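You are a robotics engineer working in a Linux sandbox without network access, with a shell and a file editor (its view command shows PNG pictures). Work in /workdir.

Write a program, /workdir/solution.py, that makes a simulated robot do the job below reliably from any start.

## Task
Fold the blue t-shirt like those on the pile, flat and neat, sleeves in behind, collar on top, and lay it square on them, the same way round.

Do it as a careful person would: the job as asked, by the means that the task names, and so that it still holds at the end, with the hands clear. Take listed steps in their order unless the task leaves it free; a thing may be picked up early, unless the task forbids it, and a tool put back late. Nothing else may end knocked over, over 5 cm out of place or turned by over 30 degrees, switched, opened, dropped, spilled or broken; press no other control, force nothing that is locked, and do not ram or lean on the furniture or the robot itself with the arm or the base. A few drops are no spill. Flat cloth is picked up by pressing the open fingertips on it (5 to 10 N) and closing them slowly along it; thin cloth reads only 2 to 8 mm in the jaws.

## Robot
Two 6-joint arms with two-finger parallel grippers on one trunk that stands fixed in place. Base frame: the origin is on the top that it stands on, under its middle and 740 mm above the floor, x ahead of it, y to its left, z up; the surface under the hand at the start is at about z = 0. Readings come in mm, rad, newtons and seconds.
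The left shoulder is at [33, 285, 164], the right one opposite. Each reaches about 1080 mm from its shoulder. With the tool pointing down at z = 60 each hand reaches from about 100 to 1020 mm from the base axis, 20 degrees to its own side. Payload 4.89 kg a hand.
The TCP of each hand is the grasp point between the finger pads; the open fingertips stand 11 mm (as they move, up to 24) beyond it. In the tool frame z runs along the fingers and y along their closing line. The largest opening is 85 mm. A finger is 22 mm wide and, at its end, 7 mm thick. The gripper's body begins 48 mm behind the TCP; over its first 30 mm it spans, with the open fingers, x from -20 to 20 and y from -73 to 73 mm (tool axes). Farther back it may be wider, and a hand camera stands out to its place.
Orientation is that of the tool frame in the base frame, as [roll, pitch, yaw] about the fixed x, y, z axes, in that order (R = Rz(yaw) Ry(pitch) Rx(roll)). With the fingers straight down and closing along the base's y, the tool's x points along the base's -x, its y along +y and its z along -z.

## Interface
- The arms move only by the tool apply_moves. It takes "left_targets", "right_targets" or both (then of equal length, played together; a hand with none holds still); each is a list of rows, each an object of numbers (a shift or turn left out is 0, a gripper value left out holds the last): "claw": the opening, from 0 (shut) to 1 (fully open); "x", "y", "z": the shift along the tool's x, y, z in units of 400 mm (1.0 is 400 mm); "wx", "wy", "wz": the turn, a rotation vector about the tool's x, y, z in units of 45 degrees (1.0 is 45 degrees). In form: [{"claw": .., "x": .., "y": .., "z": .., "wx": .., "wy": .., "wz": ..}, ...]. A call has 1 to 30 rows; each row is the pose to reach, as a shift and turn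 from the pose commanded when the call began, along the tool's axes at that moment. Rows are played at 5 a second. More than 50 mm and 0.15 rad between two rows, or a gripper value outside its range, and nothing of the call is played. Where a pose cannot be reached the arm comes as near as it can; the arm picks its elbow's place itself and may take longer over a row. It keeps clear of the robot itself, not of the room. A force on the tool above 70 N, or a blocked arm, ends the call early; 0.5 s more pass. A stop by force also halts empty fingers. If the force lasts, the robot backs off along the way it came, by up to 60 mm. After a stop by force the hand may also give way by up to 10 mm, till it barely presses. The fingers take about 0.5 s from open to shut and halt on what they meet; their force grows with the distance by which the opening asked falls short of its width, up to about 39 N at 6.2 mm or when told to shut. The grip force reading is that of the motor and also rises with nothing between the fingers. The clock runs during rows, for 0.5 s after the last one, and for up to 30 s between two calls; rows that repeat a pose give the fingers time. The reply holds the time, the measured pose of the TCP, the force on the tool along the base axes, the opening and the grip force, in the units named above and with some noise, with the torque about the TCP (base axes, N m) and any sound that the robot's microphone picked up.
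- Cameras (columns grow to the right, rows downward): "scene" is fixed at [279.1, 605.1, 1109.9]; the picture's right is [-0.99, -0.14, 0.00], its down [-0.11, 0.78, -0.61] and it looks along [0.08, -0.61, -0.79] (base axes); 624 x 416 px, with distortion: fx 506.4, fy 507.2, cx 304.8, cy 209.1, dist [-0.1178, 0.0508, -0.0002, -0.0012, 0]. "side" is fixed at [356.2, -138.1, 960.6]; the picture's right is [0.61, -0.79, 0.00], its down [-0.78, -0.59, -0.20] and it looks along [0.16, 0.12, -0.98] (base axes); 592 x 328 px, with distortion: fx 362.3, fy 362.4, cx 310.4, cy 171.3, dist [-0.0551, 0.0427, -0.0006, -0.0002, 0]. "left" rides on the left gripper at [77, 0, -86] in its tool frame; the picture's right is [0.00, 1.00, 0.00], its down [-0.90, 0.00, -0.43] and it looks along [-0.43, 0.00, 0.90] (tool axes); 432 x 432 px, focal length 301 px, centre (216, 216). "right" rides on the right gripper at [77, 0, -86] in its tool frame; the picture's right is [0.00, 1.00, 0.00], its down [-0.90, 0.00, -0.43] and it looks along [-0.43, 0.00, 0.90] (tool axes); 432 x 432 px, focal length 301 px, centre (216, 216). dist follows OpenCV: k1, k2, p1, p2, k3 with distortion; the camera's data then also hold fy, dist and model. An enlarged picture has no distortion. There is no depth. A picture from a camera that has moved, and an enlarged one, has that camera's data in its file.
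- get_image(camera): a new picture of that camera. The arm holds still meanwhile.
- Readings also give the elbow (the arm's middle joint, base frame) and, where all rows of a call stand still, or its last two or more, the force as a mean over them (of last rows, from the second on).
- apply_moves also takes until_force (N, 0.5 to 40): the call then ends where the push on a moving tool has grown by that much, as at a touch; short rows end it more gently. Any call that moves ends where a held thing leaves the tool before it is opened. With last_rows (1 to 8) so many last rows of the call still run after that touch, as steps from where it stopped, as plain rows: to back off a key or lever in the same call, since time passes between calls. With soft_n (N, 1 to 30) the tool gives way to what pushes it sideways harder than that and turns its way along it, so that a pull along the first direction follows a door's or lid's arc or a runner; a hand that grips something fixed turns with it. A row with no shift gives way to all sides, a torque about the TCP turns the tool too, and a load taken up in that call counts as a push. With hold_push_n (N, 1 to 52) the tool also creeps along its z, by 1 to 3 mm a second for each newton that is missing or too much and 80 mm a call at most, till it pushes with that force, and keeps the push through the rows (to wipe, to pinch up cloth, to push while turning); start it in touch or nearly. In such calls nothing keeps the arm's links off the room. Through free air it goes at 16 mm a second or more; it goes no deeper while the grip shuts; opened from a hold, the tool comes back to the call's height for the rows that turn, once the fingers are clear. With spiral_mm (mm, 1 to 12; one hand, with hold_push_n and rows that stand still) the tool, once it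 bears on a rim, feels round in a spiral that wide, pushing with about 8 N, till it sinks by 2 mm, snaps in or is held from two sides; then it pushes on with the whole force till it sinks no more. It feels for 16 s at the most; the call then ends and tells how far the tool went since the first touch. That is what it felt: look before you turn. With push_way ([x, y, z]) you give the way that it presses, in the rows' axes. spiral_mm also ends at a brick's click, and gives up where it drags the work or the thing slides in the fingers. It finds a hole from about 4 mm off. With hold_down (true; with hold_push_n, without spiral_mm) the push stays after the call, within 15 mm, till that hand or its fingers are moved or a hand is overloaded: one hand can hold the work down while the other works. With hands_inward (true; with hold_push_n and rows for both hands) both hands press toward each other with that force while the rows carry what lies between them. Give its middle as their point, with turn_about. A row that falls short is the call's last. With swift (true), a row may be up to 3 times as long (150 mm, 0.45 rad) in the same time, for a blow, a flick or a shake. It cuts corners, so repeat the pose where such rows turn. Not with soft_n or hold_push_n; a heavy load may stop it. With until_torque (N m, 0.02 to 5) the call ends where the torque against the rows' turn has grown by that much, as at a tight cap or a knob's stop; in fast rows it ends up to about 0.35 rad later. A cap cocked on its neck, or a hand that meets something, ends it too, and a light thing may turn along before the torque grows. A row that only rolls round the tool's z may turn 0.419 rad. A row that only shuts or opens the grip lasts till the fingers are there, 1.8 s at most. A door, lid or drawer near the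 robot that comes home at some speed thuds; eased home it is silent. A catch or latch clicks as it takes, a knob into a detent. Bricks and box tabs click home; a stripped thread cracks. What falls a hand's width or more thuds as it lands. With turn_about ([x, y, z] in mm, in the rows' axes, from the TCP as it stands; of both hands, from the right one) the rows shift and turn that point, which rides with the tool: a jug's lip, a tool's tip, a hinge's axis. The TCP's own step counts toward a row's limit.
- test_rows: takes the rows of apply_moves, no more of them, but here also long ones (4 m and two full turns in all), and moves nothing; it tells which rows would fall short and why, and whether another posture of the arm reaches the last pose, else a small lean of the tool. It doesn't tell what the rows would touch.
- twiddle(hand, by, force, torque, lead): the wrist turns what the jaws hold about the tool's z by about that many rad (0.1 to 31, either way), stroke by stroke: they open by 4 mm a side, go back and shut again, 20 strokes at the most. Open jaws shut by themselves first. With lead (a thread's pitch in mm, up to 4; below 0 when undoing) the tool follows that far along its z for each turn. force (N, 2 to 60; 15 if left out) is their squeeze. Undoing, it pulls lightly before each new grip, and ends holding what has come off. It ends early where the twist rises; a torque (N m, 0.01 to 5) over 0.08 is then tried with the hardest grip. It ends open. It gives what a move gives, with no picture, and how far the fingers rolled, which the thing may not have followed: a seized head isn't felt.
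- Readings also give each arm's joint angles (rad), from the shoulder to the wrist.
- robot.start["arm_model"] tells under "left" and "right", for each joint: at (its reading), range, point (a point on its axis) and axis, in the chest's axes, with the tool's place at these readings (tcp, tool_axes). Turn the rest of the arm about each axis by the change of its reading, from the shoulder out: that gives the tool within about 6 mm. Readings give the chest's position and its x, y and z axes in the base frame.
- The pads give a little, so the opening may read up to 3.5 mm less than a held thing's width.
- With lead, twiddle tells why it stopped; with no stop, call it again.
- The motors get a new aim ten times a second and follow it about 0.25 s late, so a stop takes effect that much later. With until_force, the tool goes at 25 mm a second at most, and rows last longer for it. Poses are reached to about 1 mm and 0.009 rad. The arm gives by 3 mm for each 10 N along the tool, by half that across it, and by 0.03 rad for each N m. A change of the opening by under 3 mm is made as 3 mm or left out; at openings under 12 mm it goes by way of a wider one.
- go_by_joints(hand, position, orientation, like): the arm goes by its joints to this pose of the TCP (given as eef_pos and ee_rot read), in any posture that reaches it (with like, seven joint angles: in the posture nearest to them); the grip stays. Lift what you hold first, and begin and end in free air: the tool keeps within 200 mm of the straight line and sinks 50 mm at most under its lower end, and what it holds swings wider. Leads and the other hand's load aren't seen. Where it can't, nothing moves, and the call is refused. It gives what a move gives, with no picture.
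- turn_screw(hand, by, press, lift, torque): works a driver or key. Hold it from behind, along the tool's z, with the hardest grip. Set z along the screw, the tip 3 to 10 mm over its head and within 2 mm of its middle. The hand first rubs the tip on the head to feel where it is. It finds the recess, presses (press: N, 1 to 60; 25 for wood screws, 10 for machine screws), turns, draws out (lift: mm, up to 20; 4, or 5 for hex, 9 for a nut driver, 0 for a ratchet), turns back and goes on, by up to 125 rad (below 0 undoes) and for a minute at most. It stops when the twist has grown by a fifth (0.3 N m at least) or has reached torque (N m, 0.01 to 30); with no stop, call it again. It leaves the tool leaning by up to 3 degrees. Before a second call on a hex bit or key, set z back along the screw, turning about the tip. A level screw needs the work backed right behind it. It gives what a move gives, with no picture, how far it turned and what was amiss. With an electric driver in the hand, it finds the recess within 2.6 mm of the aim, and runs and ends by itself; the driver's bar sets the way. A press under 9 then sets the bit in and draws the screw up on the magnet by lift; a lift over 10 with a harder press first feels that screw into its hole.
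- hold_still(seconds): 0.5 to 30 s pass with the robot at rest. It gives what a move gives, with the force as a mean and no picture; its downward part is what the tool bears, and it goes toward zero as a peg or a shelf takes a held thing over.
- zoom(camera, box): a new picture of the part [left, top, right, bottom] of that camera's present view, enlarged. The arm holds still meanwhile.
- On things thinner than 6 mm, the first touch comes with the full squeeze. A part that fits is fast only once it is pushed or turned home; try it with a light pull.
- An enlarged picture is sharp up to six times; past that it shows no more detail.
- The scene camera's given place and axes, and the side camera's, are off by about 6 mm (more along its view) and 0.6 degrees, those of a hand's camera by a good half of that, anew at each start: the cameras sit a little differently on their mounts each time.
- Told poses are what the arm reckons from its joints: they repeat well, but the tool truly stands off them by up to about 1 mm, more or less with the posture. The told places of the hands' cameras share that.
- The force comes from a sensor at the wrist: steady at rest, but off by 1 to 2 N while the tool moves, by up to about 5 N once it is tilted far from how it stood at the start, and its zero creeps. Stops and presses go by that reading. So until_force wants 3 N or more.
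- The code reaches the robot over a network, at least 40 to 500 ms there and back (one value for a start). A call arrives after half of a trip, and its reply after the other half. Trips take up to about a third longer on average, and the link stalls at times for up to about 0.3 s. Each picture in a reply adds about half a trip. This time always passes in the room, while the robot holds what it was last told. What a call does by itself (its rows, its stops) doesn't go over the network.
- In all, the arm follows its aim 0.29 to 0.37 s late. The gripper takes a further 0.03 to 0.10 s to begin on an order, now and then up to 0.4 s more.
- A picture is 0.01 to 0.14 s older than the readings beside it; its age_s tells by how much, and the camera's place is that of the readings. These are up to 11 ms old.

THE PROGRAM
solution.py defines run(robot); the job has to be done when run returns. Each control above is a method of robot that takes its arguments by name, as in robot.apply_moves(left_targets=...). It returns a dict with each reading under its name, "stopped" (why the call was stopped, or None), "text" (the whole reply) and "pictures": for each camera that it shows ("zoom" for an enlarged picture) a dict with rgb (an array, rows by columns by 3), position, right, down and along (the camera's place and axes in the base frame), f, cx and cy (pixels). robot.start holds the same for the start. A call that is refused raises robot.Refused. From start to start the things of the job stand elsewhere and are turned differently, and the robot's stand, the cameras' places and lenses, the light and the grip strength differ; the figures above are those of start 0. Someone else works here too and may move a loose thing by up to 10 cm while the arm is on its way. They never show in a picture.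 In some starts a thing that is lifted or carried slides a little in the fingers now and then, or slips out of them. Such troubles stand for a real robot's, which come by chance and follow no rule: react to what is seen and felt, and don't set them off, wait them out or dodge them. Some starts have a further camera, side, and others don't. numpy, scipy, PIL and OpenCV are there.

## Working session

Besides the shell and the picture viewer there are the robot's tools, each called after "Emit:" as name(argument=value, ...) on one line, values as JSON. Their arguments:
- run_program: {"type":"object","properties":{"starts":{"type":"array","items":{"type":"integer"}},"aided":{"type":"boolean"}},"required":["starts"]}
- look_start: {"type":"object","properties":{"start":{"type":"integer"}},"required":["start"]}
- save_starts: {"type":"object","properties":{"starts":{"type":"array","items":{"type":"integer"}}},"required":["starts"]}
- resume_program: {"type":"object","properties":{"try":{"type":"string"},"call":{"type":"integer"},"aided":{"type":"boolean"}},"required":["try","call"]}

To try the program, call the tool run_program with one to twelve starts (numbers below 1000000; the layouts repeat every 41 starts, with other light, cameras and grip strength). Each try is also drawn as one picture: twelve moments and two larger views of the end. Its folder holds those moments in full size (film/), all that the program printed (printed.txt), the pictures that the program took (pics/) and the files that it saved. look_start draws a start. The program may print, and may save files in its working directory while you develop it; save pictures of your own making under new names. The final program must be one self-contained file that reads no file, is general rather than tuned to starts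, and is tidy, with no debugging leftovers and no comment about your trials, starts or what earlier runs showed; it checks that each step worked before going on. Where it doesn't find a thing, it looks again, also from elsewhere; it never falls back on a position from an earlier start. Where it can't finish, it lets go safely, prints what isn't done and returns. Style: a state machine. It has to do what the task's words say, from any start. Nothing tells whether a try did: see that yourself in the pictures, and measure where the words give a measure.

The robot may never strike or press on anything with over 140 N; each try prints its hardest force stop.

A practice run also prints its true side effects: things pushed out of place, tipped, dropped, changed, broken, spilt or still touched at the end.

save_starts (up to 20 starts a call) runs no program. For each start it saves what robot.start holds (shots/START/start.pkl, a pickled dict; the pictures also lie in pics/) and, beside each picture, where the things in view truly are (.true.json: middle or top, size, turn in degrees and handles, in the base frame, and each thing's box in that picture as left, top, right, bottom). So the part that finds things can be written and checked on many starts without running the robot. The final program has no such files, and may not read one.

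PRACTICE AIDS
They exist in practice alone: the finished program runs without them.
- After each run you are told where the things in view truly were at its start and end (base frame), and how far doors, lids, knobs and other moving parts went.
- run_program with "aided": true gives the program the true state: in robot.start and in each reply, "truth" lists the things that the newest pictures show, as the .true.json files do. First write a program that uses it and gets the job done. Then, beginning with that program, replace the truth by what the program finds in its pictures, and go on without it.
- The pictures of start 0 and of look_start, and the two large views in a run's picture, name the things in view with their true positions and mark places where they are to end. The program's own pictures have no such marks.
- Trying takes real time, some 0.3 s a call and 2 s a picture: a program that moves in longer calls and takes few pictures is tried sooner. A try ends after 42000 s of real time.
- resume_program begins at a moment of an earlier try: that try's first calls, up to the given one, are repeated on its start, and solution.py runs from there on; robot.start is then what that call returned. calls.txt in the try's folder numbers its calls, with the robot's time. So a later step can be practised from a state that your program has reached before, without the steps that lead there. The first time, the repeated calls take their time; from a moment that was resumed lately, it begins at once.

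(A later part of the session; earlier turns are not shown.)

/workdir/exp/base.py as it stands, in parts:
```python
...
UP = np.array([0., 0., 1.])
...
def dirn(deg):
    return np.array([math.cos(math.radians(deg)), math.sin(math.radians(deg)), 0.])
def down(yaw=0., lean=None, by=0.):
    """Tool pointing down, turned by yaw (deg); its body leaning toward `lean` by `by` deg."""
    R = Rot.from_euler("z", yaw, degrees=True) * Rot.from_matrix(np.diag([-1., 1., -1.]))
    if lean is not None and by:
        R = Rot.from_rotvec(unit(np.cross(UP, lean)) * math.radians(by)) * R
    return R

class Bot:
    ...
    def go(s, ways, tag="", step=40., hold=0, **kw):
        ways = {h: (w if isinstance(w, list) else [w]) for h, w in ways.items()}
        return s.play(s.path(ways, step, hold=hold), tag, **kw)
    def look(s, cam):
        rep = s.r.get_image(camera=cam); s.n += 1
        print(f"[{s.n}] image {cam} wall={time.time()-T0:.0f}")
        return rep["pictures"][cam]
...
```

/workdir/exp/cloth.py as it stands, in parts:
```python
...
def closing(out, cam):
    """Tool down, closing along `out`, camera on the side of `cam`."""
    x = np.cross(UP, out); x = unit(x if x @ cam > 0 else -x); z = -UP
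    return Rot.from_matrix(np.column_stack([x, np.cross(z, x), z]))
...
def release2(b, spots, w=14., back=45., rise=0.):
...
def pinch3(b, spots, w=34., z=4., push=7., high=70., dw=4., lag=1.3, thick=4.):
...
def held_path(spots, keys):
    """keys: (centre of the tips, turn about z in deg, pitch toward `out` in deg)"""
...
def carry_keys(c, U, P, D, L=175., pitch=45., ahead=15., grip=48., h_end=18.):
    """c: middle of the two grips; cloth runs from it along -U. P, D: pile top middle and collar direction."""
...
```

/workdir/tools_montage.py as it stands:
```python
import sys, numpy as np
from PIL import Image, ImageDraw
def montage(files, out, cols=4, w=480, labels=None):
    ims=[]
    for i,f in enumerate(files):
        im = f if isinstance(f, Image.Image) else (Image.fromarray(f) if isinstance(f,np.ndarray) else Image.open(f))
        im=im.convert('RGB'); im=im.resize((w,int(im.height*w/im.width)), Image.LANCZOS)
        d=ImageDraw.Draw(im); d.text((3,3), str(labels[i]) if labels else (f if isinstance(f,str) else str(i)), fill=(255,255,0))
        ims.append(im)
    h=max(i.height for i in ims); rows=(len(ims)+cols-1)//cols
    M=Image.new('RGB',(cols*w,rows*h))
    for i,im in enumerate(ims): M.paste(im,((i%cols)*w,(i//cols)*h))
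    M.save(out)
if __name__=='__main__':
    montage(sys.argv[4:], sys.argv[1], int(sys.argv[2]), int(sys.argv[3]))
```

```bash
cd /workdir && cat exp/base.py exp/cloth.py exp/e2.py exp/e4.py
```

```text
import math, time
import numpy as np
import cv2
from scipy.spatial.transform import Rotation as Rot, Slerp

HANDS = ("left", "right")
UP = np.array([0., 0., 1.])

def unit(v):
    v = np.asarray(v, float); return v / np.linalg.norm(v)
def dirn(deg):
    return np.array([math.cos(math.radians(deg)), math.sin(math.radians(deg)), 0.])
def down(yaw=0., lean=None, by=0.):
    """Tool pointing down, turned by yaw (deg); its body leaning toward `lean` by `by` deg."""
    R = Rot.from_euler("z", yaw, degrees=True) * Rot.from_matrix(np.diag([-1., 1., -1.]))
    if lean is not None and by:
        R = Rot.from_rotvec(unit(np.cross(UP, lean)) * math.radians(by)) * R
    return R

class Bot:
    def __init__(s, robot):
        s.r = robot; s.last = robot.start; s.n = 0
        s.claw = {h: None for h in HANDS}
    def pos(s, h): return np.array(s.last[h + "_eef_pos"], float)
    def rot(s, h): return Rot.from_euler("xyz", s.last[h + "_ee_rot"])
    def took(s, rep, tag=""):
        s.last = rep; s.n += 1
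        print(f"[{s.n}] {tag} t={rep['t']} wall={time.time()-T0:.0f} stop={rep['stopped']} pics={list(rep.get('pictures',{}))}")
        for h in HANDS:
            print("    ", h, rep[h+"_eef_pos"], "F", rep[h+"_ft_force"], "open", rep[h+"_opening"], rep[h+"_grip_force"], "q", rep[h+"_joint angles"])
        if rep.get("truth"):
            tr = rep["truth"]; tr = tr["things"] if isinstance(tr, dict) and "things" in tr else tr
            for t in tr:
                if isinstance(t, dict) and t.get("name") == "blue t-shirt": print("     truth", t)
        return rep
    def rows(s, h, poses):
        p0, R0 = s.pos(h), s.rot(h); out = []
        for p, R, c in poses:
            d = R0.inv().apply(p - p0) / 400; w = (R0.inv() * R).as_rotvec() / (math.pi / 4)
            row = dict(x=d[0], y=d[1], z=d[2], wx=w[0], wy=w[1], wz=w[2])
            if c is not None: row["claw"] = min(1., max(0., c / 85.))
            out.append({k: float(v) for k, v in row.items()})
        return out
    def play(s, plan, tag="", **kw):
        n = len(next(iter(plan.values())))
        k = math.ceil(n / 30); size = math.ceil(n / k)
        for i in range(0, n, size):
            rep = s.took(s.r.apply_moves(**{h + "_targets": s.rows(h, p[i:i + size]) for h, p in plan.items()}, **kw), tag)
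            if rep["stopped"]: break
        return rep
    def path(s, ways, step=40., turn=0.13, hold=0):
        """ways: {hand: [(p, R, claw), ...]} of equal length -> dense rows"""
        plan = {h: [] for h in ways}; cur = {h: (s.pos(h), s.rot(h)) for h in ways}
        for i in range(len(next(iter(ways.values())))):
            n = 1
            tgt = {}
            for h in ways:
                p, R, c = ways[h][i]
                p = cur[h][0] if p is None else np.array(p, float); R = cur[h][1] if R is None else R
                tgt[h] = (p, R, c)
                n = max(n, math.ceil(np.linalg.norm(p - cur[h][0]) / step), math.ceil((cur[h][1].inv() * R).magnitude() / turn))
            for h in ways:
                p, R, c = tgt[h]; w = (cur[h][1].inv() * R).as_rotvec()
                for k in range(1, n + 1):
                    plan[h].append((cur[h][0] + (p - cur[h][0]) * k / n, cur[h][1] * Rot.from_rotvec(w * k / n), c))
                cur[h] = (p, R)
        for h in ways: plan[h] += [plan[h][-1]] * hold
        return plan
    def go(s, ways, tag="", step=40., hold=0, **kw):
        ways = {h: (w if isinstance(w, list) else [w]) for h, w in ways.items()}
        return s.play(s.path(ways, step, hold=hold), tag, **kw)
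    def look(s, cam):
        rep = s.r.get_image(camera=cam); s.n += 1
        print(f"[{s.n}] image {cam} wall={time.time()-T0:.0f}")
        return rep["pictures"][cam]
T0 = time.time()
TIP = 24.
def tip_len(w):
    return float(np.interp(w, [0, 20, 40, 60, 85], [24, 23.7, 22, 18.5, 11]))
def closing(out, cam):
    """Tool down, closing along `out`, camera on the side of `cam`."""
    x = np.cross(UP, out); x = unit(x if x @ cam > 0 else -x); z = -UP
    return Rot.from_matrix(np.column_stack([x, np.cross(z, x), z]))
def leaned(R, toward, deg):
    return Rot.from_rotvec(unit(np.cross(UP, toward)) * math.radians(deg)) * R
def tcp(tip, R, w=0):
    return np.asarray(tip, float) - R.apply([0, 0, tip_len(w)])

def pinch(b, spots, w=34., z=4., push=7., high=70., dw=4.):
    """spots: hand -> (inner point, out dir, R)"""
    b.go({h: (p + o * w / 2 + UP * (high + tip_len(w)), R, w) for h, (p, o, R) in spots.items()}, "over")
    b.go({h: (p + o * w / 2 + UP * (z + 3 + tip_len(w)), R, w) for h, (p, o, R) in spots.items()}, "down", step=20)
    plan = {}
    ws = [w] * 5 + list(np.arange(w - dw, 3, -dw)) + [0, 0, 0]
    for h, (p, o, R) in spots.items():
        z0 = b.pos(h)[2]
        plan[h] = [(p * [1, 1, 0] + o * max(c, 3) / 2 + UP * z0, R, c) for c in ws]
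    return b.play(plan, "pinch", hold_push_n=push)

def fold(b, spots, ends, lean=40., k=0.75, h_end=10., n=14):
    plan = {}
    for h, (p, o, R) in spots.items():
        e = ends[h]; r = np.linalg.norm(e - p) / 2; rows = []
        for i in range(1, n + 1):
            th = math.pi * i / n; s = (1 - math.cos(th)) / 2
            Ri = leaned(R, -o, lean * i / n)
            tip = p + (e - p) * s + UP * (k * r * math.sin(th) + 3 + (h_end - 3) * s)
            rows.append((tcp(tip, Ri), Ri, 0))
        plan[h] = rows
    return b.play(plan, "fold")

def release(b, spots, w=24., back=45.):
    plan = {}
    for h, (p, o, R0) in spots.items():
        P, R = b.pos(h), b.rot(h); y = R.apply([0, 1, 0]); y = y if y[2] > 0 else -y; z = R.apply([0, 0, 1])
        rows = [(P + y * (c - 3) / 2, R, c) for c in (w / 2, w, w, w)]
        Q = rows[-1][0]
        rows += [(Q - o * back * 0.8 * f + UP * back * 0.5 * f, R, w) for f in (.2, .4, .6, .8, 1)]
        Q = rows[-1][0]
        rows += [(Q + UP * 30 * f, R, w) for f in (1, 2)]
        plan[h] = rows
    return b.play(plan, "release")

X = np.array([1., 0, 0]); Y = np.array([0, 1., 0])
def top_view(b, at, z=380):
    b.go({"left": (np.array([at[0] + 10, at[1], z]), down(0, X, 25), 85), "right": ([420, -330, 250], down(0), 85)}, "view", step=48)
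    return b.look("left")
def pinch2(b, spots, w=34., z=4., push=7., high=70., dw=4.):
    """spots: hand -> (inner point, out dir, R); R may lean about the closing line"""
    b.go({h: (tcp(p + o * w / 2 + UP * high, R, w), R, w) for h, (p, o, R) in spots.items()}, "over", step=48)
    b.go({h: (tcp(p + o * w / 2 + UP * (z + 3), R, w), R, w) for h, (p, o, R) in spots.items()}, "down", step=20)
    plan = {}
    ws = [w] * 6 + list(np.arange(w - dw, 3, -dw)) + [0, 0, 0]
    for h, (p, o, R) in spots.items():
        P = tcp(p + o * w / 2 + UP * (z + 3), R, w); P[2] = b.pos(h)[2]
        plan[h] = [(P + o * (max(c, 5) - w) / 2, R, c) for c in ws]
    return b.play(plan, "pinch", hold_push_n=push)

def release2(b, spots, w=14., back=45., rise=0.):
    plan = {}
    for h, (p, o, R0) in spots.items():
        P, R = b.pos(h), b.rot(h); y = R.apply([0, 1, 0]); y = y if y[2] > 0 else -y
        w0 = b.last[h + "_opening"]
        rows = [(P + y * (w - w0) / 2, R, w)] * 3
        Q = rows[-1][0]
        rows += [(Q - o * back * f + UP * rise * f, R, w) for f in (.2, .4, .6, .8, 1)]
        Q = rows[-1][0]
        rows += [(Q + UP * 30 * f, R, w) for f in (1, 2)]
        plan[h] = rows
    return b.play(plan, "release")
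def pinch3(b, spots, w=34., z=4., push=7., high=70., dw=4., lag=1.3, thick=4.):
    b.go({h: (tcp(p + o * w / 2 + UP * high, R, w), R, w) for h, (p, o, R) in spots.items()}, "over", step=48)
    b.go({h: (tcp(p + o * w / 2 + UP * z, R, w), R, w) for h, (p, o, R) in spots.items()}, "down", step=20)
    b.play({h: [(b.pos(h), b.rot(h), w)] * 2 for h in spots}, "press", hold_push_n=push)
    plan = {}
    n = math.ceil(w / dw + lag)
    for h, (p, o, R) in spots.items():
        P = b.pos(h)
        plan[h] = [(P - o * min(dw * i, w - thick) / 2, R, float(np.clip(w - dw * (i - lag), 0, w))) for i in range(1, n + 3)]
    return b.play(plan, "pinch", hold_push_n=push)

def held_path(spots, keys):
    """keys: (centre of the tips, turn about z in deg, pitch toward `out` in deg)"""
    c0 = np.mean([p for p, o, R in spots.values()], 0); ways = {}
    for h, (p, o, R) in spots.items():
        ways[h] = []
        for c, a, pitch in keys:
            Z = Rot.from_euler("z", a, degrees=True); Ri = Z * leaned(R, o, pitch)
            ways[h].append((tcp(c + Z.apply(p - c0), Ri), Ri, 0))
    return ways
def carry_keys(c, U, P, D, L=175., pitch=45., ahead=15., grip=48., h_end=18.):
    """c: middle of the two grips; cloth runs from it along -U. P, D: pile top middle and collar direction."""
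    rot = (math.degrees(math.atan2(D[1], D[0]) - math.atan2(-U[1], -U[0])) + 180) % 360 - 180
    lift = [(c - U * L * (1 - math.cos(t)) + UP * (5 + L * .95 * math.sin(t)), 0, -pitch * .5 * t / (math.pi / 2)) for t in np.linspace(.15, math.pi / 2, 10)]
    top = c - U * L + UP * (P[2] + L + 40)
    lift += [(top, 0, -pitch * .5)]
    foot = P - D * (118 - ahead); over = foot + UP * (L + 35)
    mid = P + D * 40 + UP * (L + 40)
    carry = [(top + (mid - top) * f, rot * f, -pitch * (.5 + .5 * f)) for f in np.linspace(.1, 1, 10)]
    carry += [(mid + (over - mid) * f, rot, -pitch) for f in (.33, .66, 1)]
    end = P + D * (112 - grip) + UP * h_end
    lay = [(foot + (end - foot) * (.5 * (1 - math.cos(t)) + .5 * math.sin(t)) + UP * (L + 5) * (.5 * math.cos(t) + .5 * (1 - math.sin(t))), rot, -pitch) for t in np.linspace(0, math.pi / 2, 14)]
    return lift, carry, lay
def run(robot):
    b = Bot(robot)
    O = np.array([436.5, -207, 0]); U = dirn(87.6); V = dirn(177.6)
    at = lambda u, v: O + U * u + V * v
    for sg in (-1, 1):
        o = V * sg
        spots = {"left": (at(328, sg * 219), o, closing(o, U)), "right": (at(22, sg * 135), o, closing(o, -U))}
        pinch(b, spots)
        b.look("left"); b.look("right")
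        ends = {"left": at(328, sg * (191 - 219)), "right": at(22, sg * (191 - 135))}
        fold(b, spots, ends)
        b.look("left"); b.look("right")
        release(b, spots)
        b.look("left"); b.look("right")
        top_view(b, at(230, 0))
def run(robot):
    b = Bot(robot)
    O = np.array([436.5, -207, 0]); U = dirn(87.6); V = dirn(177.6)
    at = lambda u, v: O + U * u + V * v
    Rl = leaned(closing(U, V), -V, 18); Rr = leaned(closing(U, V), V, 5)
    b.go({"left": ([560, 230, 200], down(0), 30), "right": ([330, -50, 200], down(0), 30)}, "pre", step=48)
    spots = {"left": (at(424, -72), U, Rl), "right": (at(424, 74), U, Rr)}
    pinch3(b, spots, w=46, z=14, thick=7, dw=5)
    b.look("left"); b.look("right")
    P = np.array([326, -408, 62.]); D = dirn(-2)
    keys = {h: carry_keys(at(424, 1), U, P, D, pitch=pp, L=172) for h, pp in zip(HANDS, (30, 40))}
    ways = lambda i: {h: held_path(spots, keys[h][i])[h] for h in HANDS}
    b.go(ways(0), "lift", step=32)
    b.look("left"); b.look("side")
    b.go(ways(1), "carry", step=45)
    b.look("left"); b.look("right")
    w = ways(2)
    b.go({h: w[h][:7] for h in w}, "lay", step=30)
    b.look("left"); b.look("right")
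    b.go({h: w[h][7:] for h in w}, "lay", step=30)
    b.look("left"); b.look("right")
    release2(b, {h: (None, -D, None) for h in spots}, w=24, back=55, rise=10)
    b.go({"left": (b.pos("left") + [0, 200, 60], None, 85), "right": (P + UP * 200 + D * 60, down(0, X, 25), 85)}, "view", step=48)
    b.go({"left": ([480, -150, 130], down(90, Y, 40), 85)}, "view", step=48)
    b.look("right"); b.look("left"); robot.zoom(camera="scene", box=[280, 100, 420, 200])
```

```bash
cd /workdir && cat exp/kin2.py lib_dev.py; cat exp/e3.py exp/e5.py
```

```text
def norm(v):
    return v / np.linalg.norm(v, axis=-1, keepdims=True)

def dot(a, b):
    return (a * b).sum(-1)

class Arm2:
    """Closed-form model of one arm (elbow up), for many tool poses at once."""
    RADII = np.array([62, 62, 50, 55, 40, 41, 41, 42, 30, 28, 14.])
    NAMES = "base shoulder upper elbow fore w1 w2 w3 knuckle cam finger".split()

    def __init__(self, start, hand):
        m = start["arm_model"][hand]
        base, sh, _, el, w1, w2, flange = np.array(m["point"]) + start["chest position"]
        self.base = base
        self.side = -1. if hand == "left" else 1.
        n = norm(sh - base)
        flat = lambda v: np.linalg.norm(v - n * (v @ n))
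        self.out_sh, self.out_el, self.out_w = (sh - base) @ n, (el - base) @ n, (w2 - base) @ n
        self.upper, self.fore = flat(el - sh), flat(w1 - el)
        self.bend = m["range"][3][1]
        self.roll = m["range"][6][1]
        self.wrist, self.tool = 100., 242.

    def solve(self, p, M):
        x, y, z = M[:, :, 0], M[:, :, 1], M[:, :, 2]
        w3 = p - self.tool * z
        d = (w3 - self.base) * [1, 1, 0]
        rho = np.linalg.norm(d, axis=1)
        az = np.arctan2(d[:, 1], d[:, 0]) - self.side * np.arcsin(np.minimum(self.out_w / rho, 1))
        e = np.column_stack([np.cos(az), np.sin(az), 0 * az])
        n = self.side * np.cross(UP, e)
        r = norm(np.cross(z, n)) * self.side
        w2 = w3 - self.wrist * r
        span = w2 - self.base - self.out_w * n
        s = np.linalg.norm(span, axis=1)
        a = (s * s + self.upper ** 2 - self.fore ** 2) / (2 * s)
        t = span / s[:, None]
        up = np.cross(t, n) * self.side
        elbow = self.base + t * a[:, None] + up * np.sqrt(np.maximum(self.upper ** 2 - a * a, 0))[:, None]
        w1 = self.base + span + self.out_el * n
        roll = np.arctan2(dot(np.cross(r, -x), -z), dot(r, -x))
        shortest = math.sqrt(self.upper ** 2 + self.fore ** 2 + 2 * self.upper * self.fore * math.cos(self.bend))
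        room = np.column_stack([self.upper + self.fore - 8 - s, s - shortest, rho - self.out_w - 25,
                                (self.roll - np.abs(np.unwrap(roll))) * 200])
        B = np.broadcast_to(self.base, p.shape); sh = B + self.out_sh * n; el = elbow + self.out_el * n
        links = [(B - 110 * UP, B + 15 * UP), (B + 38 * n, sh + 15 * n), (sh, elbow + self.out_sh * n),
                 (el + 20 * n, el + 140 * n), (el, w1), (w1 - 20 * n, w2), (w2 - 20 * r, w3), (w3 - 20 * z, p - 100 * z),
                 (p - 72 * z - 40 * y, p - 72 * z + 40 * y), (p + 80 * x - 88 * z, p + 45 * x - 115 * z), (p - 50 * z, p + 10 * z)]
        return np.array(links).transpose(2, 0, 1, 3), room, roll, el

def link_gaps(A, ra, B, rb):
    """Gaps between two sets of capsules, (..., links, 2, 3) each."""
    a0, b0 = A[..., :, None, 0, :], B[..., None, :, 0, :]
    d1, d2, r = A[..., :, None, 1, :] - a0, B[..., None, :, 1, :] - b0, a0 - b0
    a, e, f, c, b = dot(d1, d1), dot(d2, d2), dot(d2, r), dot(d1, r), dot(d1, d2)
    s = np.clip((b * f - c * e) / np.maximum(a * e - b * b, 1e-6), 0, 1)
    t = np.clip((b * s + f) / e, 0, 1)
    s = np.clip((b * t - c) / a, 0, 1)
    return np.linalg.norm(r + d1 * s[..., None] - d2 * t[..., None], axis=-1) - ra[:, None] - rb

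def report(arms, ways):
    L = {}; out = {}; N = Arm2.NAMES; Rr = Arm2.RADII
    for h, w in ways.items():
        L[h], room, roll, _ = arms[h].solve(np.array([k[0] for k in w]), np.array([k[1].as_matrix() for k in w]))
        for j, nm in enumerate(["far", "near", "axis", "roll"]): out[h[0] + nm] = (round(room[:, j].min()), int(room[:, j].argmin()))
        G = link_gaps(L[h][:, 5:], Rr[5:], L[h][:, :3], Rr[:3]); i, a, b = np.unravel_index(G.argmin(), G.shape); out[h[0] + "self"] = (round(G.min()), int(i), N[5 + a], N[b])
        G = link_gaps(L[h][:, 2:], Rr[2:], np.array([[[0, 0, 0], [0, 0, 900.]]]), np.array([15.])); i, a, b = np.unravel_index(G.argmin(), G.shape); out[h[0] + "post"] = (round(G.min()), int(i), N[2 + a])
    if len(L) == 2:
        G = link_gaps(L["left"], Rr, L["right"], Rr); i, a, b = np.unravel_index(G.argmin(), G.shape); out["pair"] = (round(G.min()), int(i), N[a], N[b])
    return {k: v for k, v in out.items() if v[0] < 50}
import json,pickle,numpy as np,cv2,glob
from PIL import Image
def load(i):
    d=pickle.load(open(f'shots/{i}/start.pkl','rb'))
    th={}
    for c in d['pictures']:
        for t in json.load(open(f'shots/{i}/pics/000_{c}.true.json'))['things']:
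            t.pop('box',None); th[(t['name'],tuple(t['centre']))]=t
    return d,list(th.values())
def project(p,P):
    P=np.asarray(P,float); q=P-np.array(p['position'])
    z=q@np.array(p['along']); x=q@np.array(p['right'])/z; y=q@np.array(p['down'])/z
    r2=x*x+y*y
    if p.get('dist') is not None:
        k1,k2,p1,p2,k3=p['dist']; s=1+k1*r2+k2*r2**2+k3*r2**3
        x,y=x*s+2*p1*x*y+p2*(r2+2*x*x), y*s+p1*(r2+2*y*y)+2*p2*x*y
    u=p['f']*x+p['cx']; v=p.get('fy',p['f'])*y+p['cy']
    bad=(z<=0)|(r2>2)
    return np.where(bad,-9,u),np.where(bad,-9,v)
def ortho(p,z=0,xr=(-300,1100),yr=(-900,900),res=3):
    xs=np.arange(xr[1],xr[0],-res); ys=np.arange(yr[1],yr[0],-res)
    X,Y=np.meshgrid(xs,ys,indexing='ij')
    u,v=project(p,np.stack([X,Y,np.full(X.shape,z)],-1))
    return cv2.remap(np.ascontiguousarray(p['rgb']),u.astype('f4'),v.astype('f4'),cv2.INTER_LINEAR)
def loadpic(path):
    p=json.load(open(path[:-4]+'.json')); p['rgb']=np.array(Image.open(path).convert('RGB')); return p
def ortho_frame(p,origin,ang,z,ur,vr,res=1.):
    """image with u up, v to the left"""
    a=np.radians(ang); U=np.array([np.cos(a),np.sin(a)]); V=np.array([-np.sin(a),np.cos(a)])
    us=np.arange(ur[1],ur[0],-res); vs=np.arange(vr[1],vr[0],-res)
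    A,B=np.meshgrid(us,vs,indexing='ij')
    P=np.array(origin)[:2]+A[...,None]*U+B[...,None]*V
    u,v=project(p,np.concatenate([P,np.full(A.shape+(1,),z)],-1))
    return cv2.remap(np.ascontiguousarray(p['rgb']),u.astype('f4'),v.astype('f4'),cv2.INTER_CUBIC)
def grid(im,ur,vr,res,step=50,col=(255,255,0)):
    im=im.copy(); o=im.copy()
    for u in range(int(np.ceil(ur[0]/step))*step,int(ur[1]),step):
        r=int((ur[1]-u)/res); cv2.line(o,(0,r),(im.shape[1],r),col,1); cv2.putText(im,str(u),(2,r-2),0,0.4,col,1); cv2.putText(o,str(u),(2,r-2),0,0.4,col,1)
    for v in range(int(np.ceil(vr[0]/step))*step,int(vr[1]),step):
        c=int((vr[1]-v)/res); cv2.line(o,(c,0),(c,im.shape[0]),col,1); cv2.putText(im,str(v),(c+2,12),0,0.4,col,1); cv2.putText(o,str(v),(c+2,12),0,0.4,col,1)
    return cv2.addWeighted(im,0.75,o,0.25,0)
def run(robot):
    b = Bot(robot)
    O = np.array([436.5, -207, 0]); U = dirn(87.6); V = dirn(177.6)
    at = lambda u, v: O + U * u + V * v
    b.go({"left": ([560, 100, 200], down(-90), 30), "right": ([330, -250, 200], down(0), 30)}, "pre", step=48)
    b.go({"left": ([600, 100, 200], down(-170), 30), "right": ([300, -150, 200], down(0), 30)}, "pre", step=48)
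    for u in (20, 400):
      for ll, lr in [(0, 0), (10, 0), (10, 10), (20, 0), (0, 20), (15, 15), (20, 20), (25, 25)]:
        Rl = leaned(closing(U, -V), -V, ll); Rr = leaned(closing(U, V), V, lr)
        rows = {"left_targets": b.rows("left", [(tcp(at(u, -140), Rl), Rl, 30), (tcp(at(u, -70), Rl), Rl, 30)]), "right_targets": b.rows("right", [(tcp(at(u, 140), Rr), Rr, 30), (tcp(at(u, 70), Rr), Rr, 30)])}
        rep = robot.test_rows(**rows)
        print(u, ll, lr, {k: v for k, v in rep.items() if k not in ("truth", "text")}, rep["text"])
import pickle
def run(robot):
    b = Bot(robot); rng = np.random.default_rng(0); out = []
    arms = {h: Arm(robot.start, h) for h in HANDS}
    b.go({"left": ([560, 200, 200], down(-80), 20), "right": ([450, -250, 200], down(0), 20)}, "pre", step=48)
    q0 = {h: np.array(b.last[h + "_joint angles"])[Arm.J] for h in HANDS}
    def test(tag, ways):
        try:
            rep = robot.test_rows(**{h + "_targets": b.rows(h, w) for h, w in ways.items()}); txt = rep["text"]
        except robot.Refused as e:
            txt = "refused " + str(e)
        out.append((tag, {h: [(p, R.as_quat()) for p, R, c in w] for h, w in ways.items()}, txt))
    # two hands closing in on each other
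    for i in range(70):
        c = np.array([rng.uniform(300, 520), rng.uniform(-400, 220), rng.uniform(20, 150)])
        a = rng.uniform(-10, 110); D = dirn(a); U = dirn(a + 90); pitch = rng.uniform(-40, 40)
        Rl = leaned(leaned(closing(U, D), D, rng.uniform(0, 20)), U, pitch); Rr = leaned(leaned(closing(U, -D), -D, rng.uniform(0, 20)), U, pitch)
        ds = [200] + list(range(130, 20, -4))
        test("pair", {"left": [(c + D * d, Rl, 20) for d in ds], "right": [(c - D * d, Rr, 20) for d in ds]})
    # one hand closing in on the post, its own base or the other base
    for i in range(150):
        h = HANDS[i % 2]
        goal = np.array([[0, 0, 0], [0, 0, 0], [60, -420, 0], [60, -420, 0], [60, -420, 0], [-50, -200, 0], [-50, -200, 0]][i // 2 % 7], float) + UP * rng.uniform(25, 300)
        D = dirn(rng.uniform(-30, 60)); R = down(rng.uniform(-120, 120), dirn(rng.uniform(0, 360)), rng.uniform(0, 30))
        ds = [360] + list(range(280, -5, -10))
        test("one", {h: [(goal + D * d, R, 20) for d in ds]})
    pickle.dump((out, q0, {k: v for k, v in robot.start.items() if k != "pictures"}), open("probe.pkl", "wb"))
```

View /workdir/tmp/m1.png

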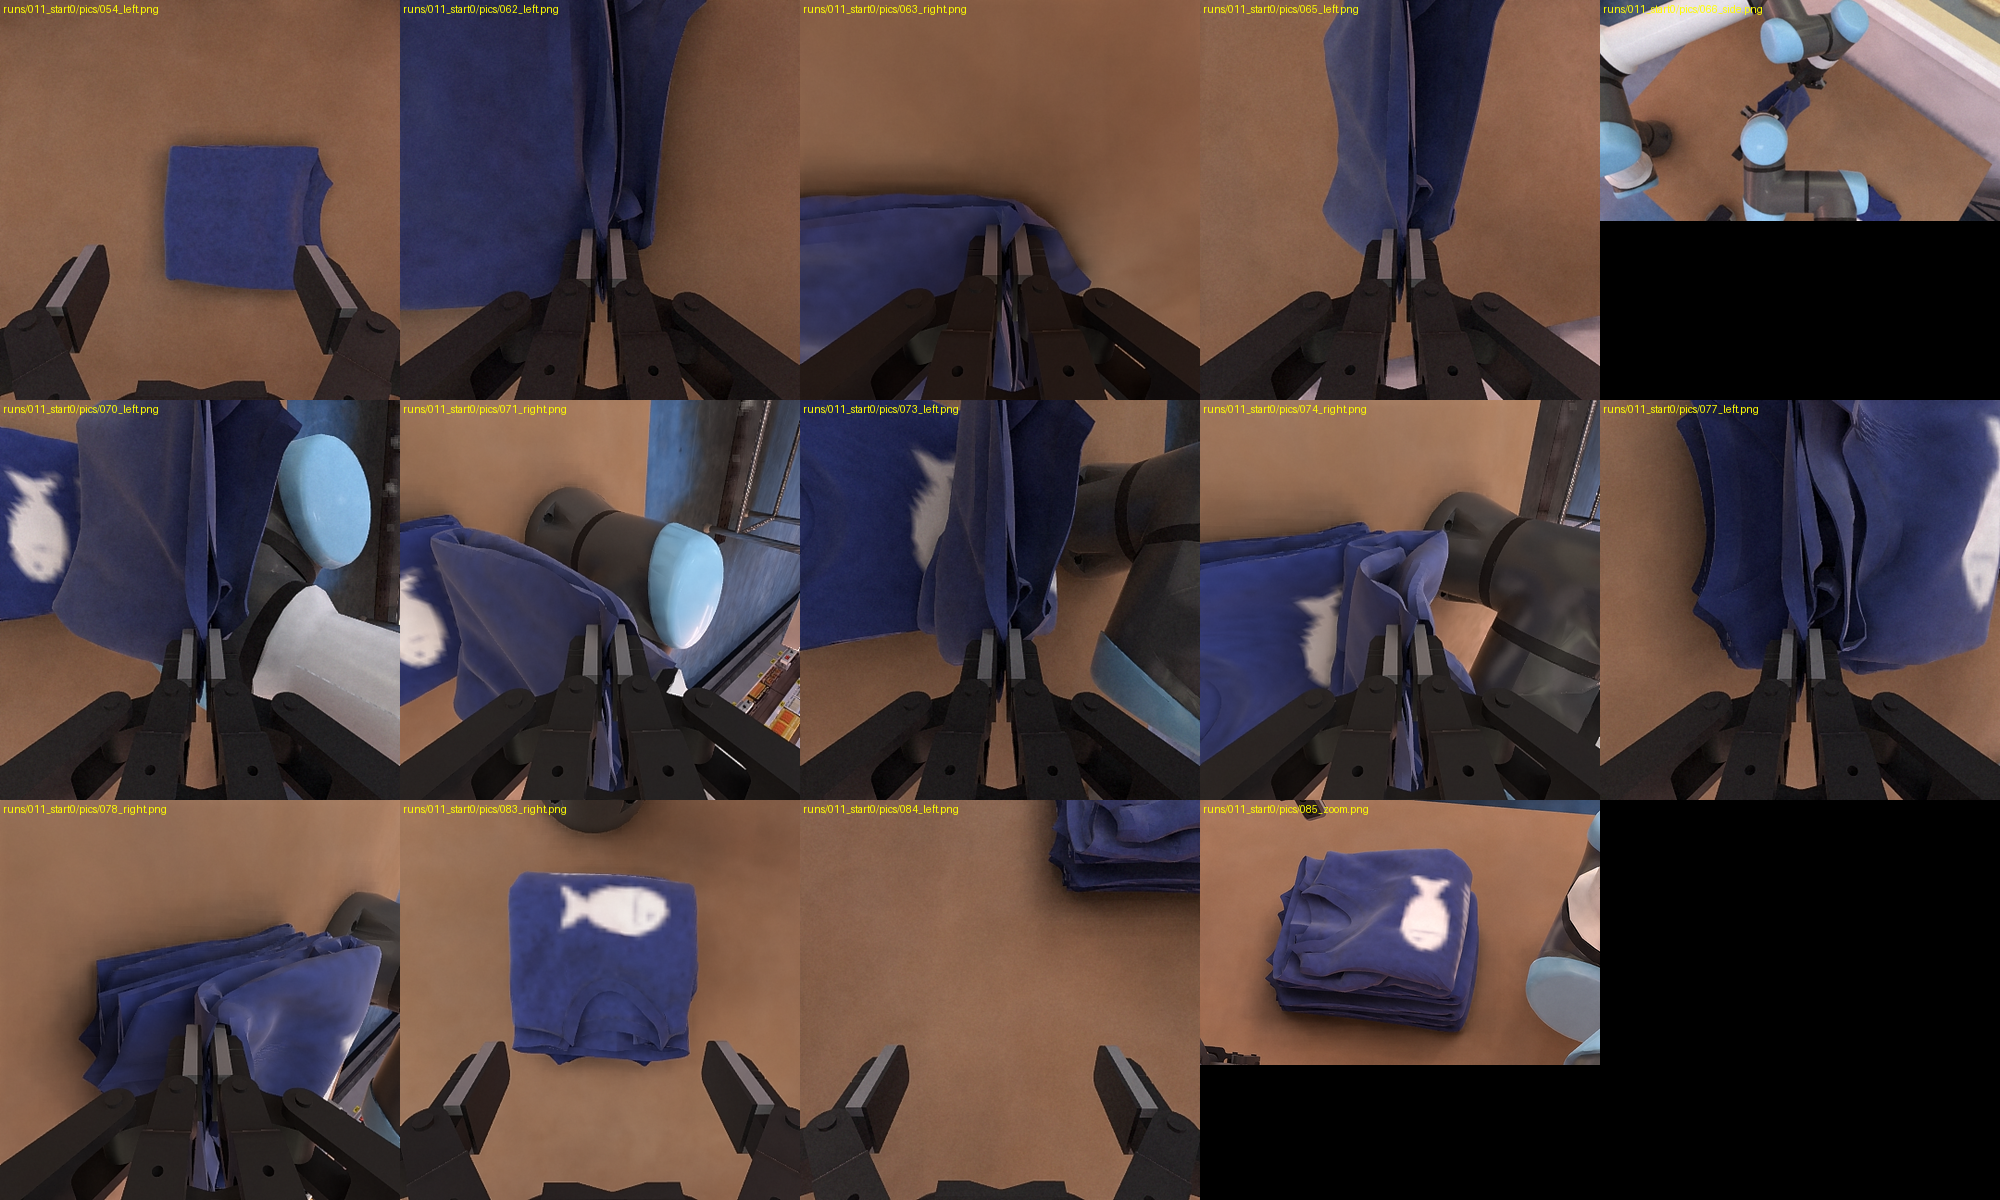

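View /workdir/runs/011_start0/film.png

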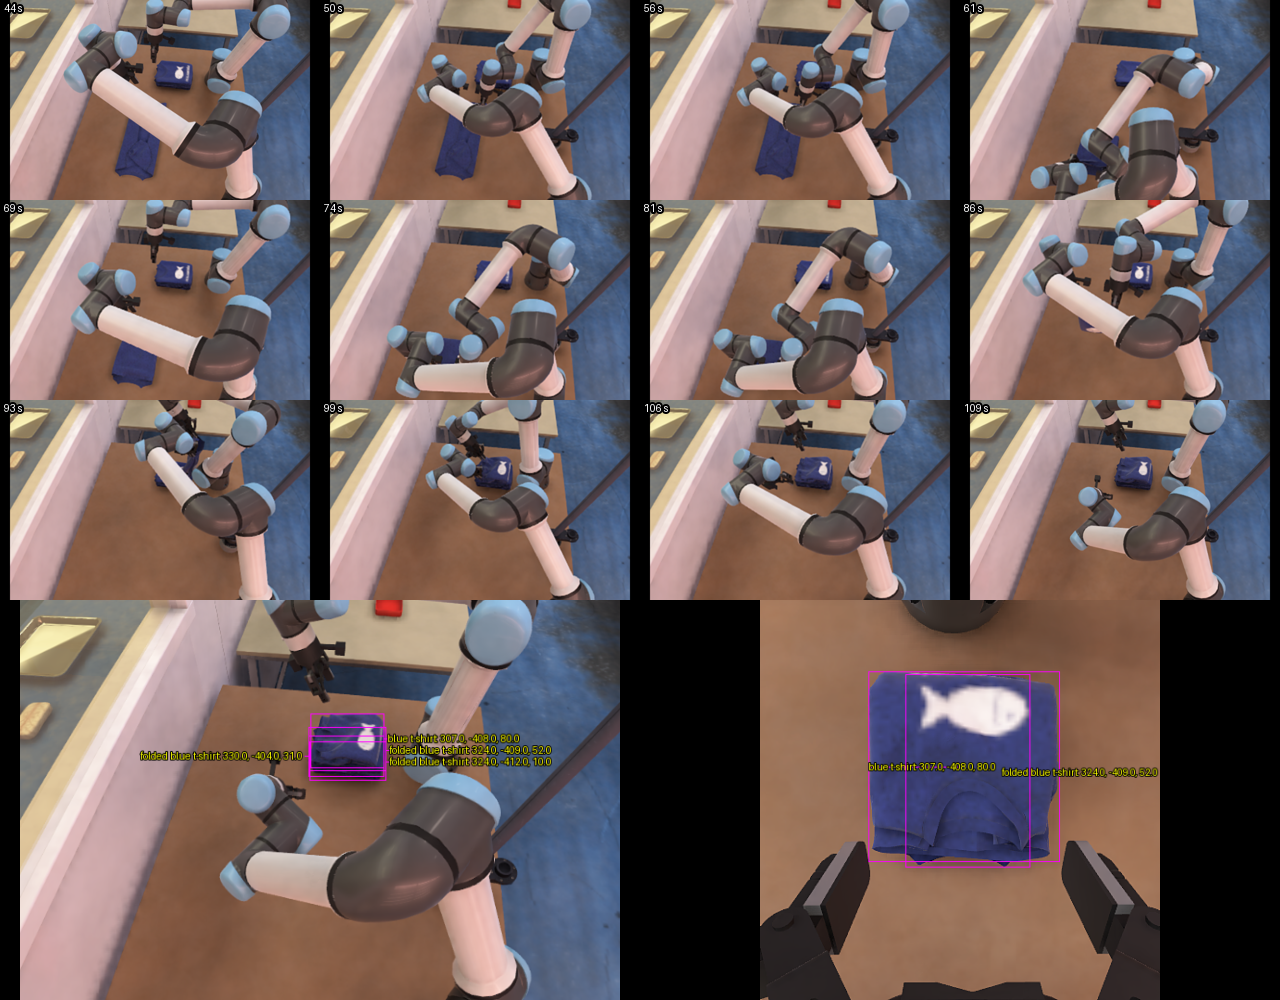

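```bash
cd /workdir && python3 tools_montage.py tmp/m2.png 3 660 runs/011_start0/pics/085_zoom.png runs/011_start0/pics/083_right.png runs/011_start0/pics/077_left.png; cat shots/0/pics/000_scene.true.json | python3 -m json.tool | tr -d ' \n' | head -c 3500; echo; tail -5 runs/011_start0/calls.txt | cut -c1-300
```

```text
{"time_s":0.0,"things":[{"name":"bluet-shirt","centre":[446.0,24.0,2.0],"corners":[[703.0,128.0,3.0],[199.0,149.0,3.0],[270.0,-200.0,2.0],[603.0,-214.0,2.0]],"top_z":8.0,"own_corners":[[603.0,-214.0,2.0],[270.0,-200.0,2.0],[199.0,149.0,3.0],[703.0,128.0,3.0]],"lies_open":1.0,"neck":[455.0,227.0,2.0],"box":[180,205,357,377]},{"name":"foldedbluet-shirt","centre":[324.0,-409.0,52.0],"size":[189.0,229.0,21.0],"yaw":-92.0,"tilt":0,"foot_top_z":[42.0,62.0],"box":[300,126,380,177]},{"name":"foldedbluet-shirt","centre":[330.0,-404.0,31.0],"size":[189.0,229.0,21.0],"yaw":-90.0,"tilt":0,"foot_top_z":[18.0,43.0],"box":[300,141,378,183]}]}
62 106.1 s apply_moves
63 108.2 s apply_moves
64 108.5 s get_image
65 108.8 s get_image
66 109.2 s zoom
```

View /workdir/tmp/m2.png

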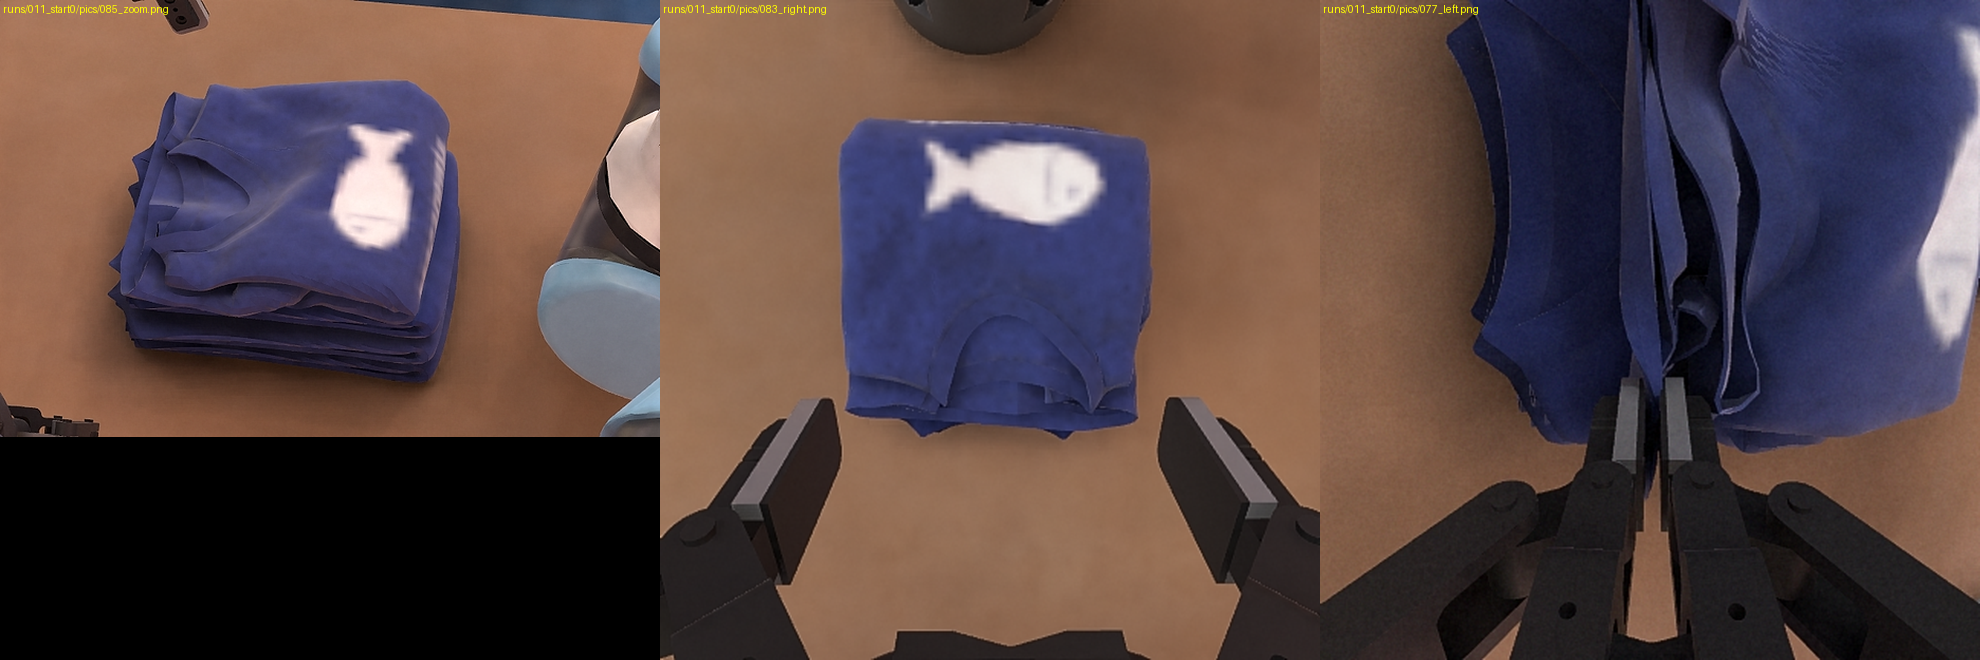

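```bash
cd /workdir && cat > exp/e6.py <<'EOF'
def run(robot):
    b = Bot(robot)
    O = np.array([436.5, -207, 0]); U = dirn(87.6); V = dirn(177.6)
    at = lambda u, v: O + U * u + V * v
    Rr = closing(U, V)
    b.go({"left": ([520, 330, 300], down(0), 85), "right": ([400, -50, 200], down(0), 30)}, "pre", step=48)
    b.go({"left": ([420, 560, 250], down(0), 85), "right": ([440, 100, 200], down(0), 30)}, "pre", step=48)
    spots = {"right": (at(428, 2), U, Rr)}
    pinch3(b, spots, w=42, z=12, thick=5, dw=5)
    b.look("right")
    P = np.array([326, -408, 62.]); D = dirn(-2)
    keys = carry_keys(at(428, 2), U, P, D, pitch=40, L=178, grip=38)
    ways = lambda i: held_path(spots, keys[i])
    b.go(ways(0), "lift", step=32)
    b.look("right"); robot.zoom(camera="scene", box=[160, 120, 400, 300])
    b.go(ways(1), "carry", step=45)
    b.look("right"); robot.zoom(camera="scene", box=[260, 20, 480, 200])
    w = ways(2)
    b.go({h: w[h][:7] for h in w}, "lay", step=30)
    robot.zoom(camera="scene", box=[260, 60, 440, 200])
    b.go({h: w[h][7:] for h in w}, "lay", step=30)
    b.look("right"); robot.zoom(camera="scene", box=[260, 80, 420, 200])
    release2(b, {"right": (None, -D, None)}, w=30, back=55, rise=15)
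    b.go({"right": (P + UP * 200 + D * 60, down(0, X, 25), 85)}, "view", step=48)
    b.look("right"); robot.zoom(camera="scene", box=[280, 100, 420, 200])
EOF
cat exp/base.py exp/cloth.py exp/e6.py > solution.py
```

```text
(no output)
```

Emit:
resume_program(try="runs/010_start0", call=41, aided=true)

```text
start 0: the program ran to its end; ended at 107 s after 22 calls; force stops 0; side effects: none; picture: runs/012_start0/film.png
truly, at the start (base frame, mm): blue t-shirt middle [446.0, 24.0, 2.0], its own corners (two of the hem, then the upper outer ends) [[603.0, -214.0, 2.0], [270.0, -200.0, 2.0], [199.0, 149.0, 3.0], [703.0, 128.0, 3.0]], the middle of its top edge [455.0, 227.0, 2.0], 100% lying open; folded blue t-shirt middle [324.0, -409.0, 52.0], turned -92.0 degrees; folded blue t-shirt middle [330.0, -404.0, 31.0], turned -90.0 degrees
truly, at the end (base frame, mm): blue t-shirt middle [330.0, -323.0, 53.0], its own corners (two of the hem, then the upper outer ends) [[284.0, -372.0, 107.0], [293.0, -393.0, 94.0], [391.0, -281.0, 25.0], [329.0, -269.0, 18.0]], the middle of its top edge [397.0, -204.0, 2.0], 30% lying open; folded blue t-shirt middle [324.0, -409.0, 52.0], turned -92.0 degrees; folded blue t-shirt middle [330.0, -404.0, 31.0], turned -90.0 degrees; folded blue t-shirt middle [324.0, -412.0, 10.0], turned -93.0 degrees
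2, 249.3] F [-0.7, -0.6, 0.2] open 85.0 0.0 q [-0.724, -0.288, 0.0, 2.065, 1.775, 1.571, -0.724]
     right [319.8, -408.0, 188.7] F [1.0, 0.5, 0.2] open 1.8 24.0 q [-0.311, -0.112, 0.0, 2.073, 1.285, 1.751, -1.784]
     truth {'name': 'blue t-shirt', 'centre': [322.0, -323.0, 55.0], 'corners': [[471.0, -235.0, 3.0], [303.0, -174.0, 3.0], [224.0, -417.0, 98.0], [327.0, -438.0, 74.0]], 'top_z': 179.0, 'own_corners': [[262.0, -370.0, 103.0], [265.0, -396.0, 96.0], [391.0, -281.0, 25.0], [329.0, -269.0, 18.0]], 'lies_open': 0.31, 'neck': [397.0, -204.0, 2.0]}
[13] lay t=99.4 wall=277 stop=None pics=[]
     left [420.5, 560.2, 249.3] F [-0.5, -0.8, 0.0] open 85.0 0.0 q [-0.724, -0.288, 0.0, 2.065, 1.775, 1.571, -0.724]
     right [415.5, -411.1, 98.1] F [0.6, 0.3, 0.2] open 1.8 23.9 q [-0.257, 0.234, 0.0, 1.965, 1.515, 1.716, -1.742]
     truth {'name': 'blue t-shirt', 'centre': [331.0, -322.0, 53.0], 'corners': [[471.0, -235.0, 3.0], [303.0, -174.0, 3.0], [234.0, -365.0, 87.0], [407.0, -425.0, 88.0]], 'top_z': 126.0, 'own_corners': [[291.0, -371.0, 108.0], [299.0, -392.0, 96.0], [391.0, -281.0, 25.0], [329.0, -269.0, 18.0]], 'lies_open': 0.3, 'neck': [397.0, -204.0, 2.0]}
[14] image right wall=283
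[15] release t=103.2 wall=316 stop=None pics=[]
     left [420.5, 560.2, 249.2] F [-0.8, -0.6, -0.1] open 85.0 0.1 q [-0.724, -0.288, 0.0, 2.065, 1.775, 1.571, -0.724]
     right [459.3, -413.8, 182.8] F [0.9, 0.3, 0.1] open 29.7 0.1 q [-0.244, 0.23, 0.0, 1.723, 1.265, 1.7, -1.731]
     truth {'name': 'blue t-shirt', 'centre': [330.0, -323.0, 53.0], 'corners': [[471.0, -235.0, 3.0], [303.0, -174.0, 3.0], [229.0, -365.0, 82.0], [397.0, -427.0, 80.0]], 'top_z': 127.0, 'own_corners': [[284.0, -372.0, 107.0], [293.0, -393.0, 94.0], [391.0, -281.0, 25.0], [329.0, -269.0, 18.0]], 'lies_open': 0.3, 'neck': [397.0, -204.0, 2.0]}
[16] view t=106.5 wall=318 stop=None pics=[]
     left [420.5, 560.2, 249.3] F [-0.5, -0.8, -0.4] open 85.0 0.1 q [-0.724, -0.288, 0.0, 2.065, 1.775, 1.571, -0.724]
     right [385.9, -410.2, 261.3] F [0.5, 0.1, -0.2] open 85.0 0.1 q [-0.295, -0.169, 0.0, 1.897, 1.309, 1.695, -0.274]
     truth {'name': 'blue t-shirt', 'centre': [330.0, -323.0, 53.0], 'corners': [[471.0, -235.0, 3.0], [303.0, -174.0, 3.0], [229.0, -365.0, 82.0], [397.0, -427.0, 80.0]], 'top_z': 127.0, 'own_corners': [[284.0, -372.0, 107.0], [293.0, -393.0, 94.0], [391.0, -281.0, 25.0], [329.0, -269.0, 18.0]], 'lies_open': 0.3, 'neck': [397.0, -204.0, 2.0]}
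[17] image right wall=319
```

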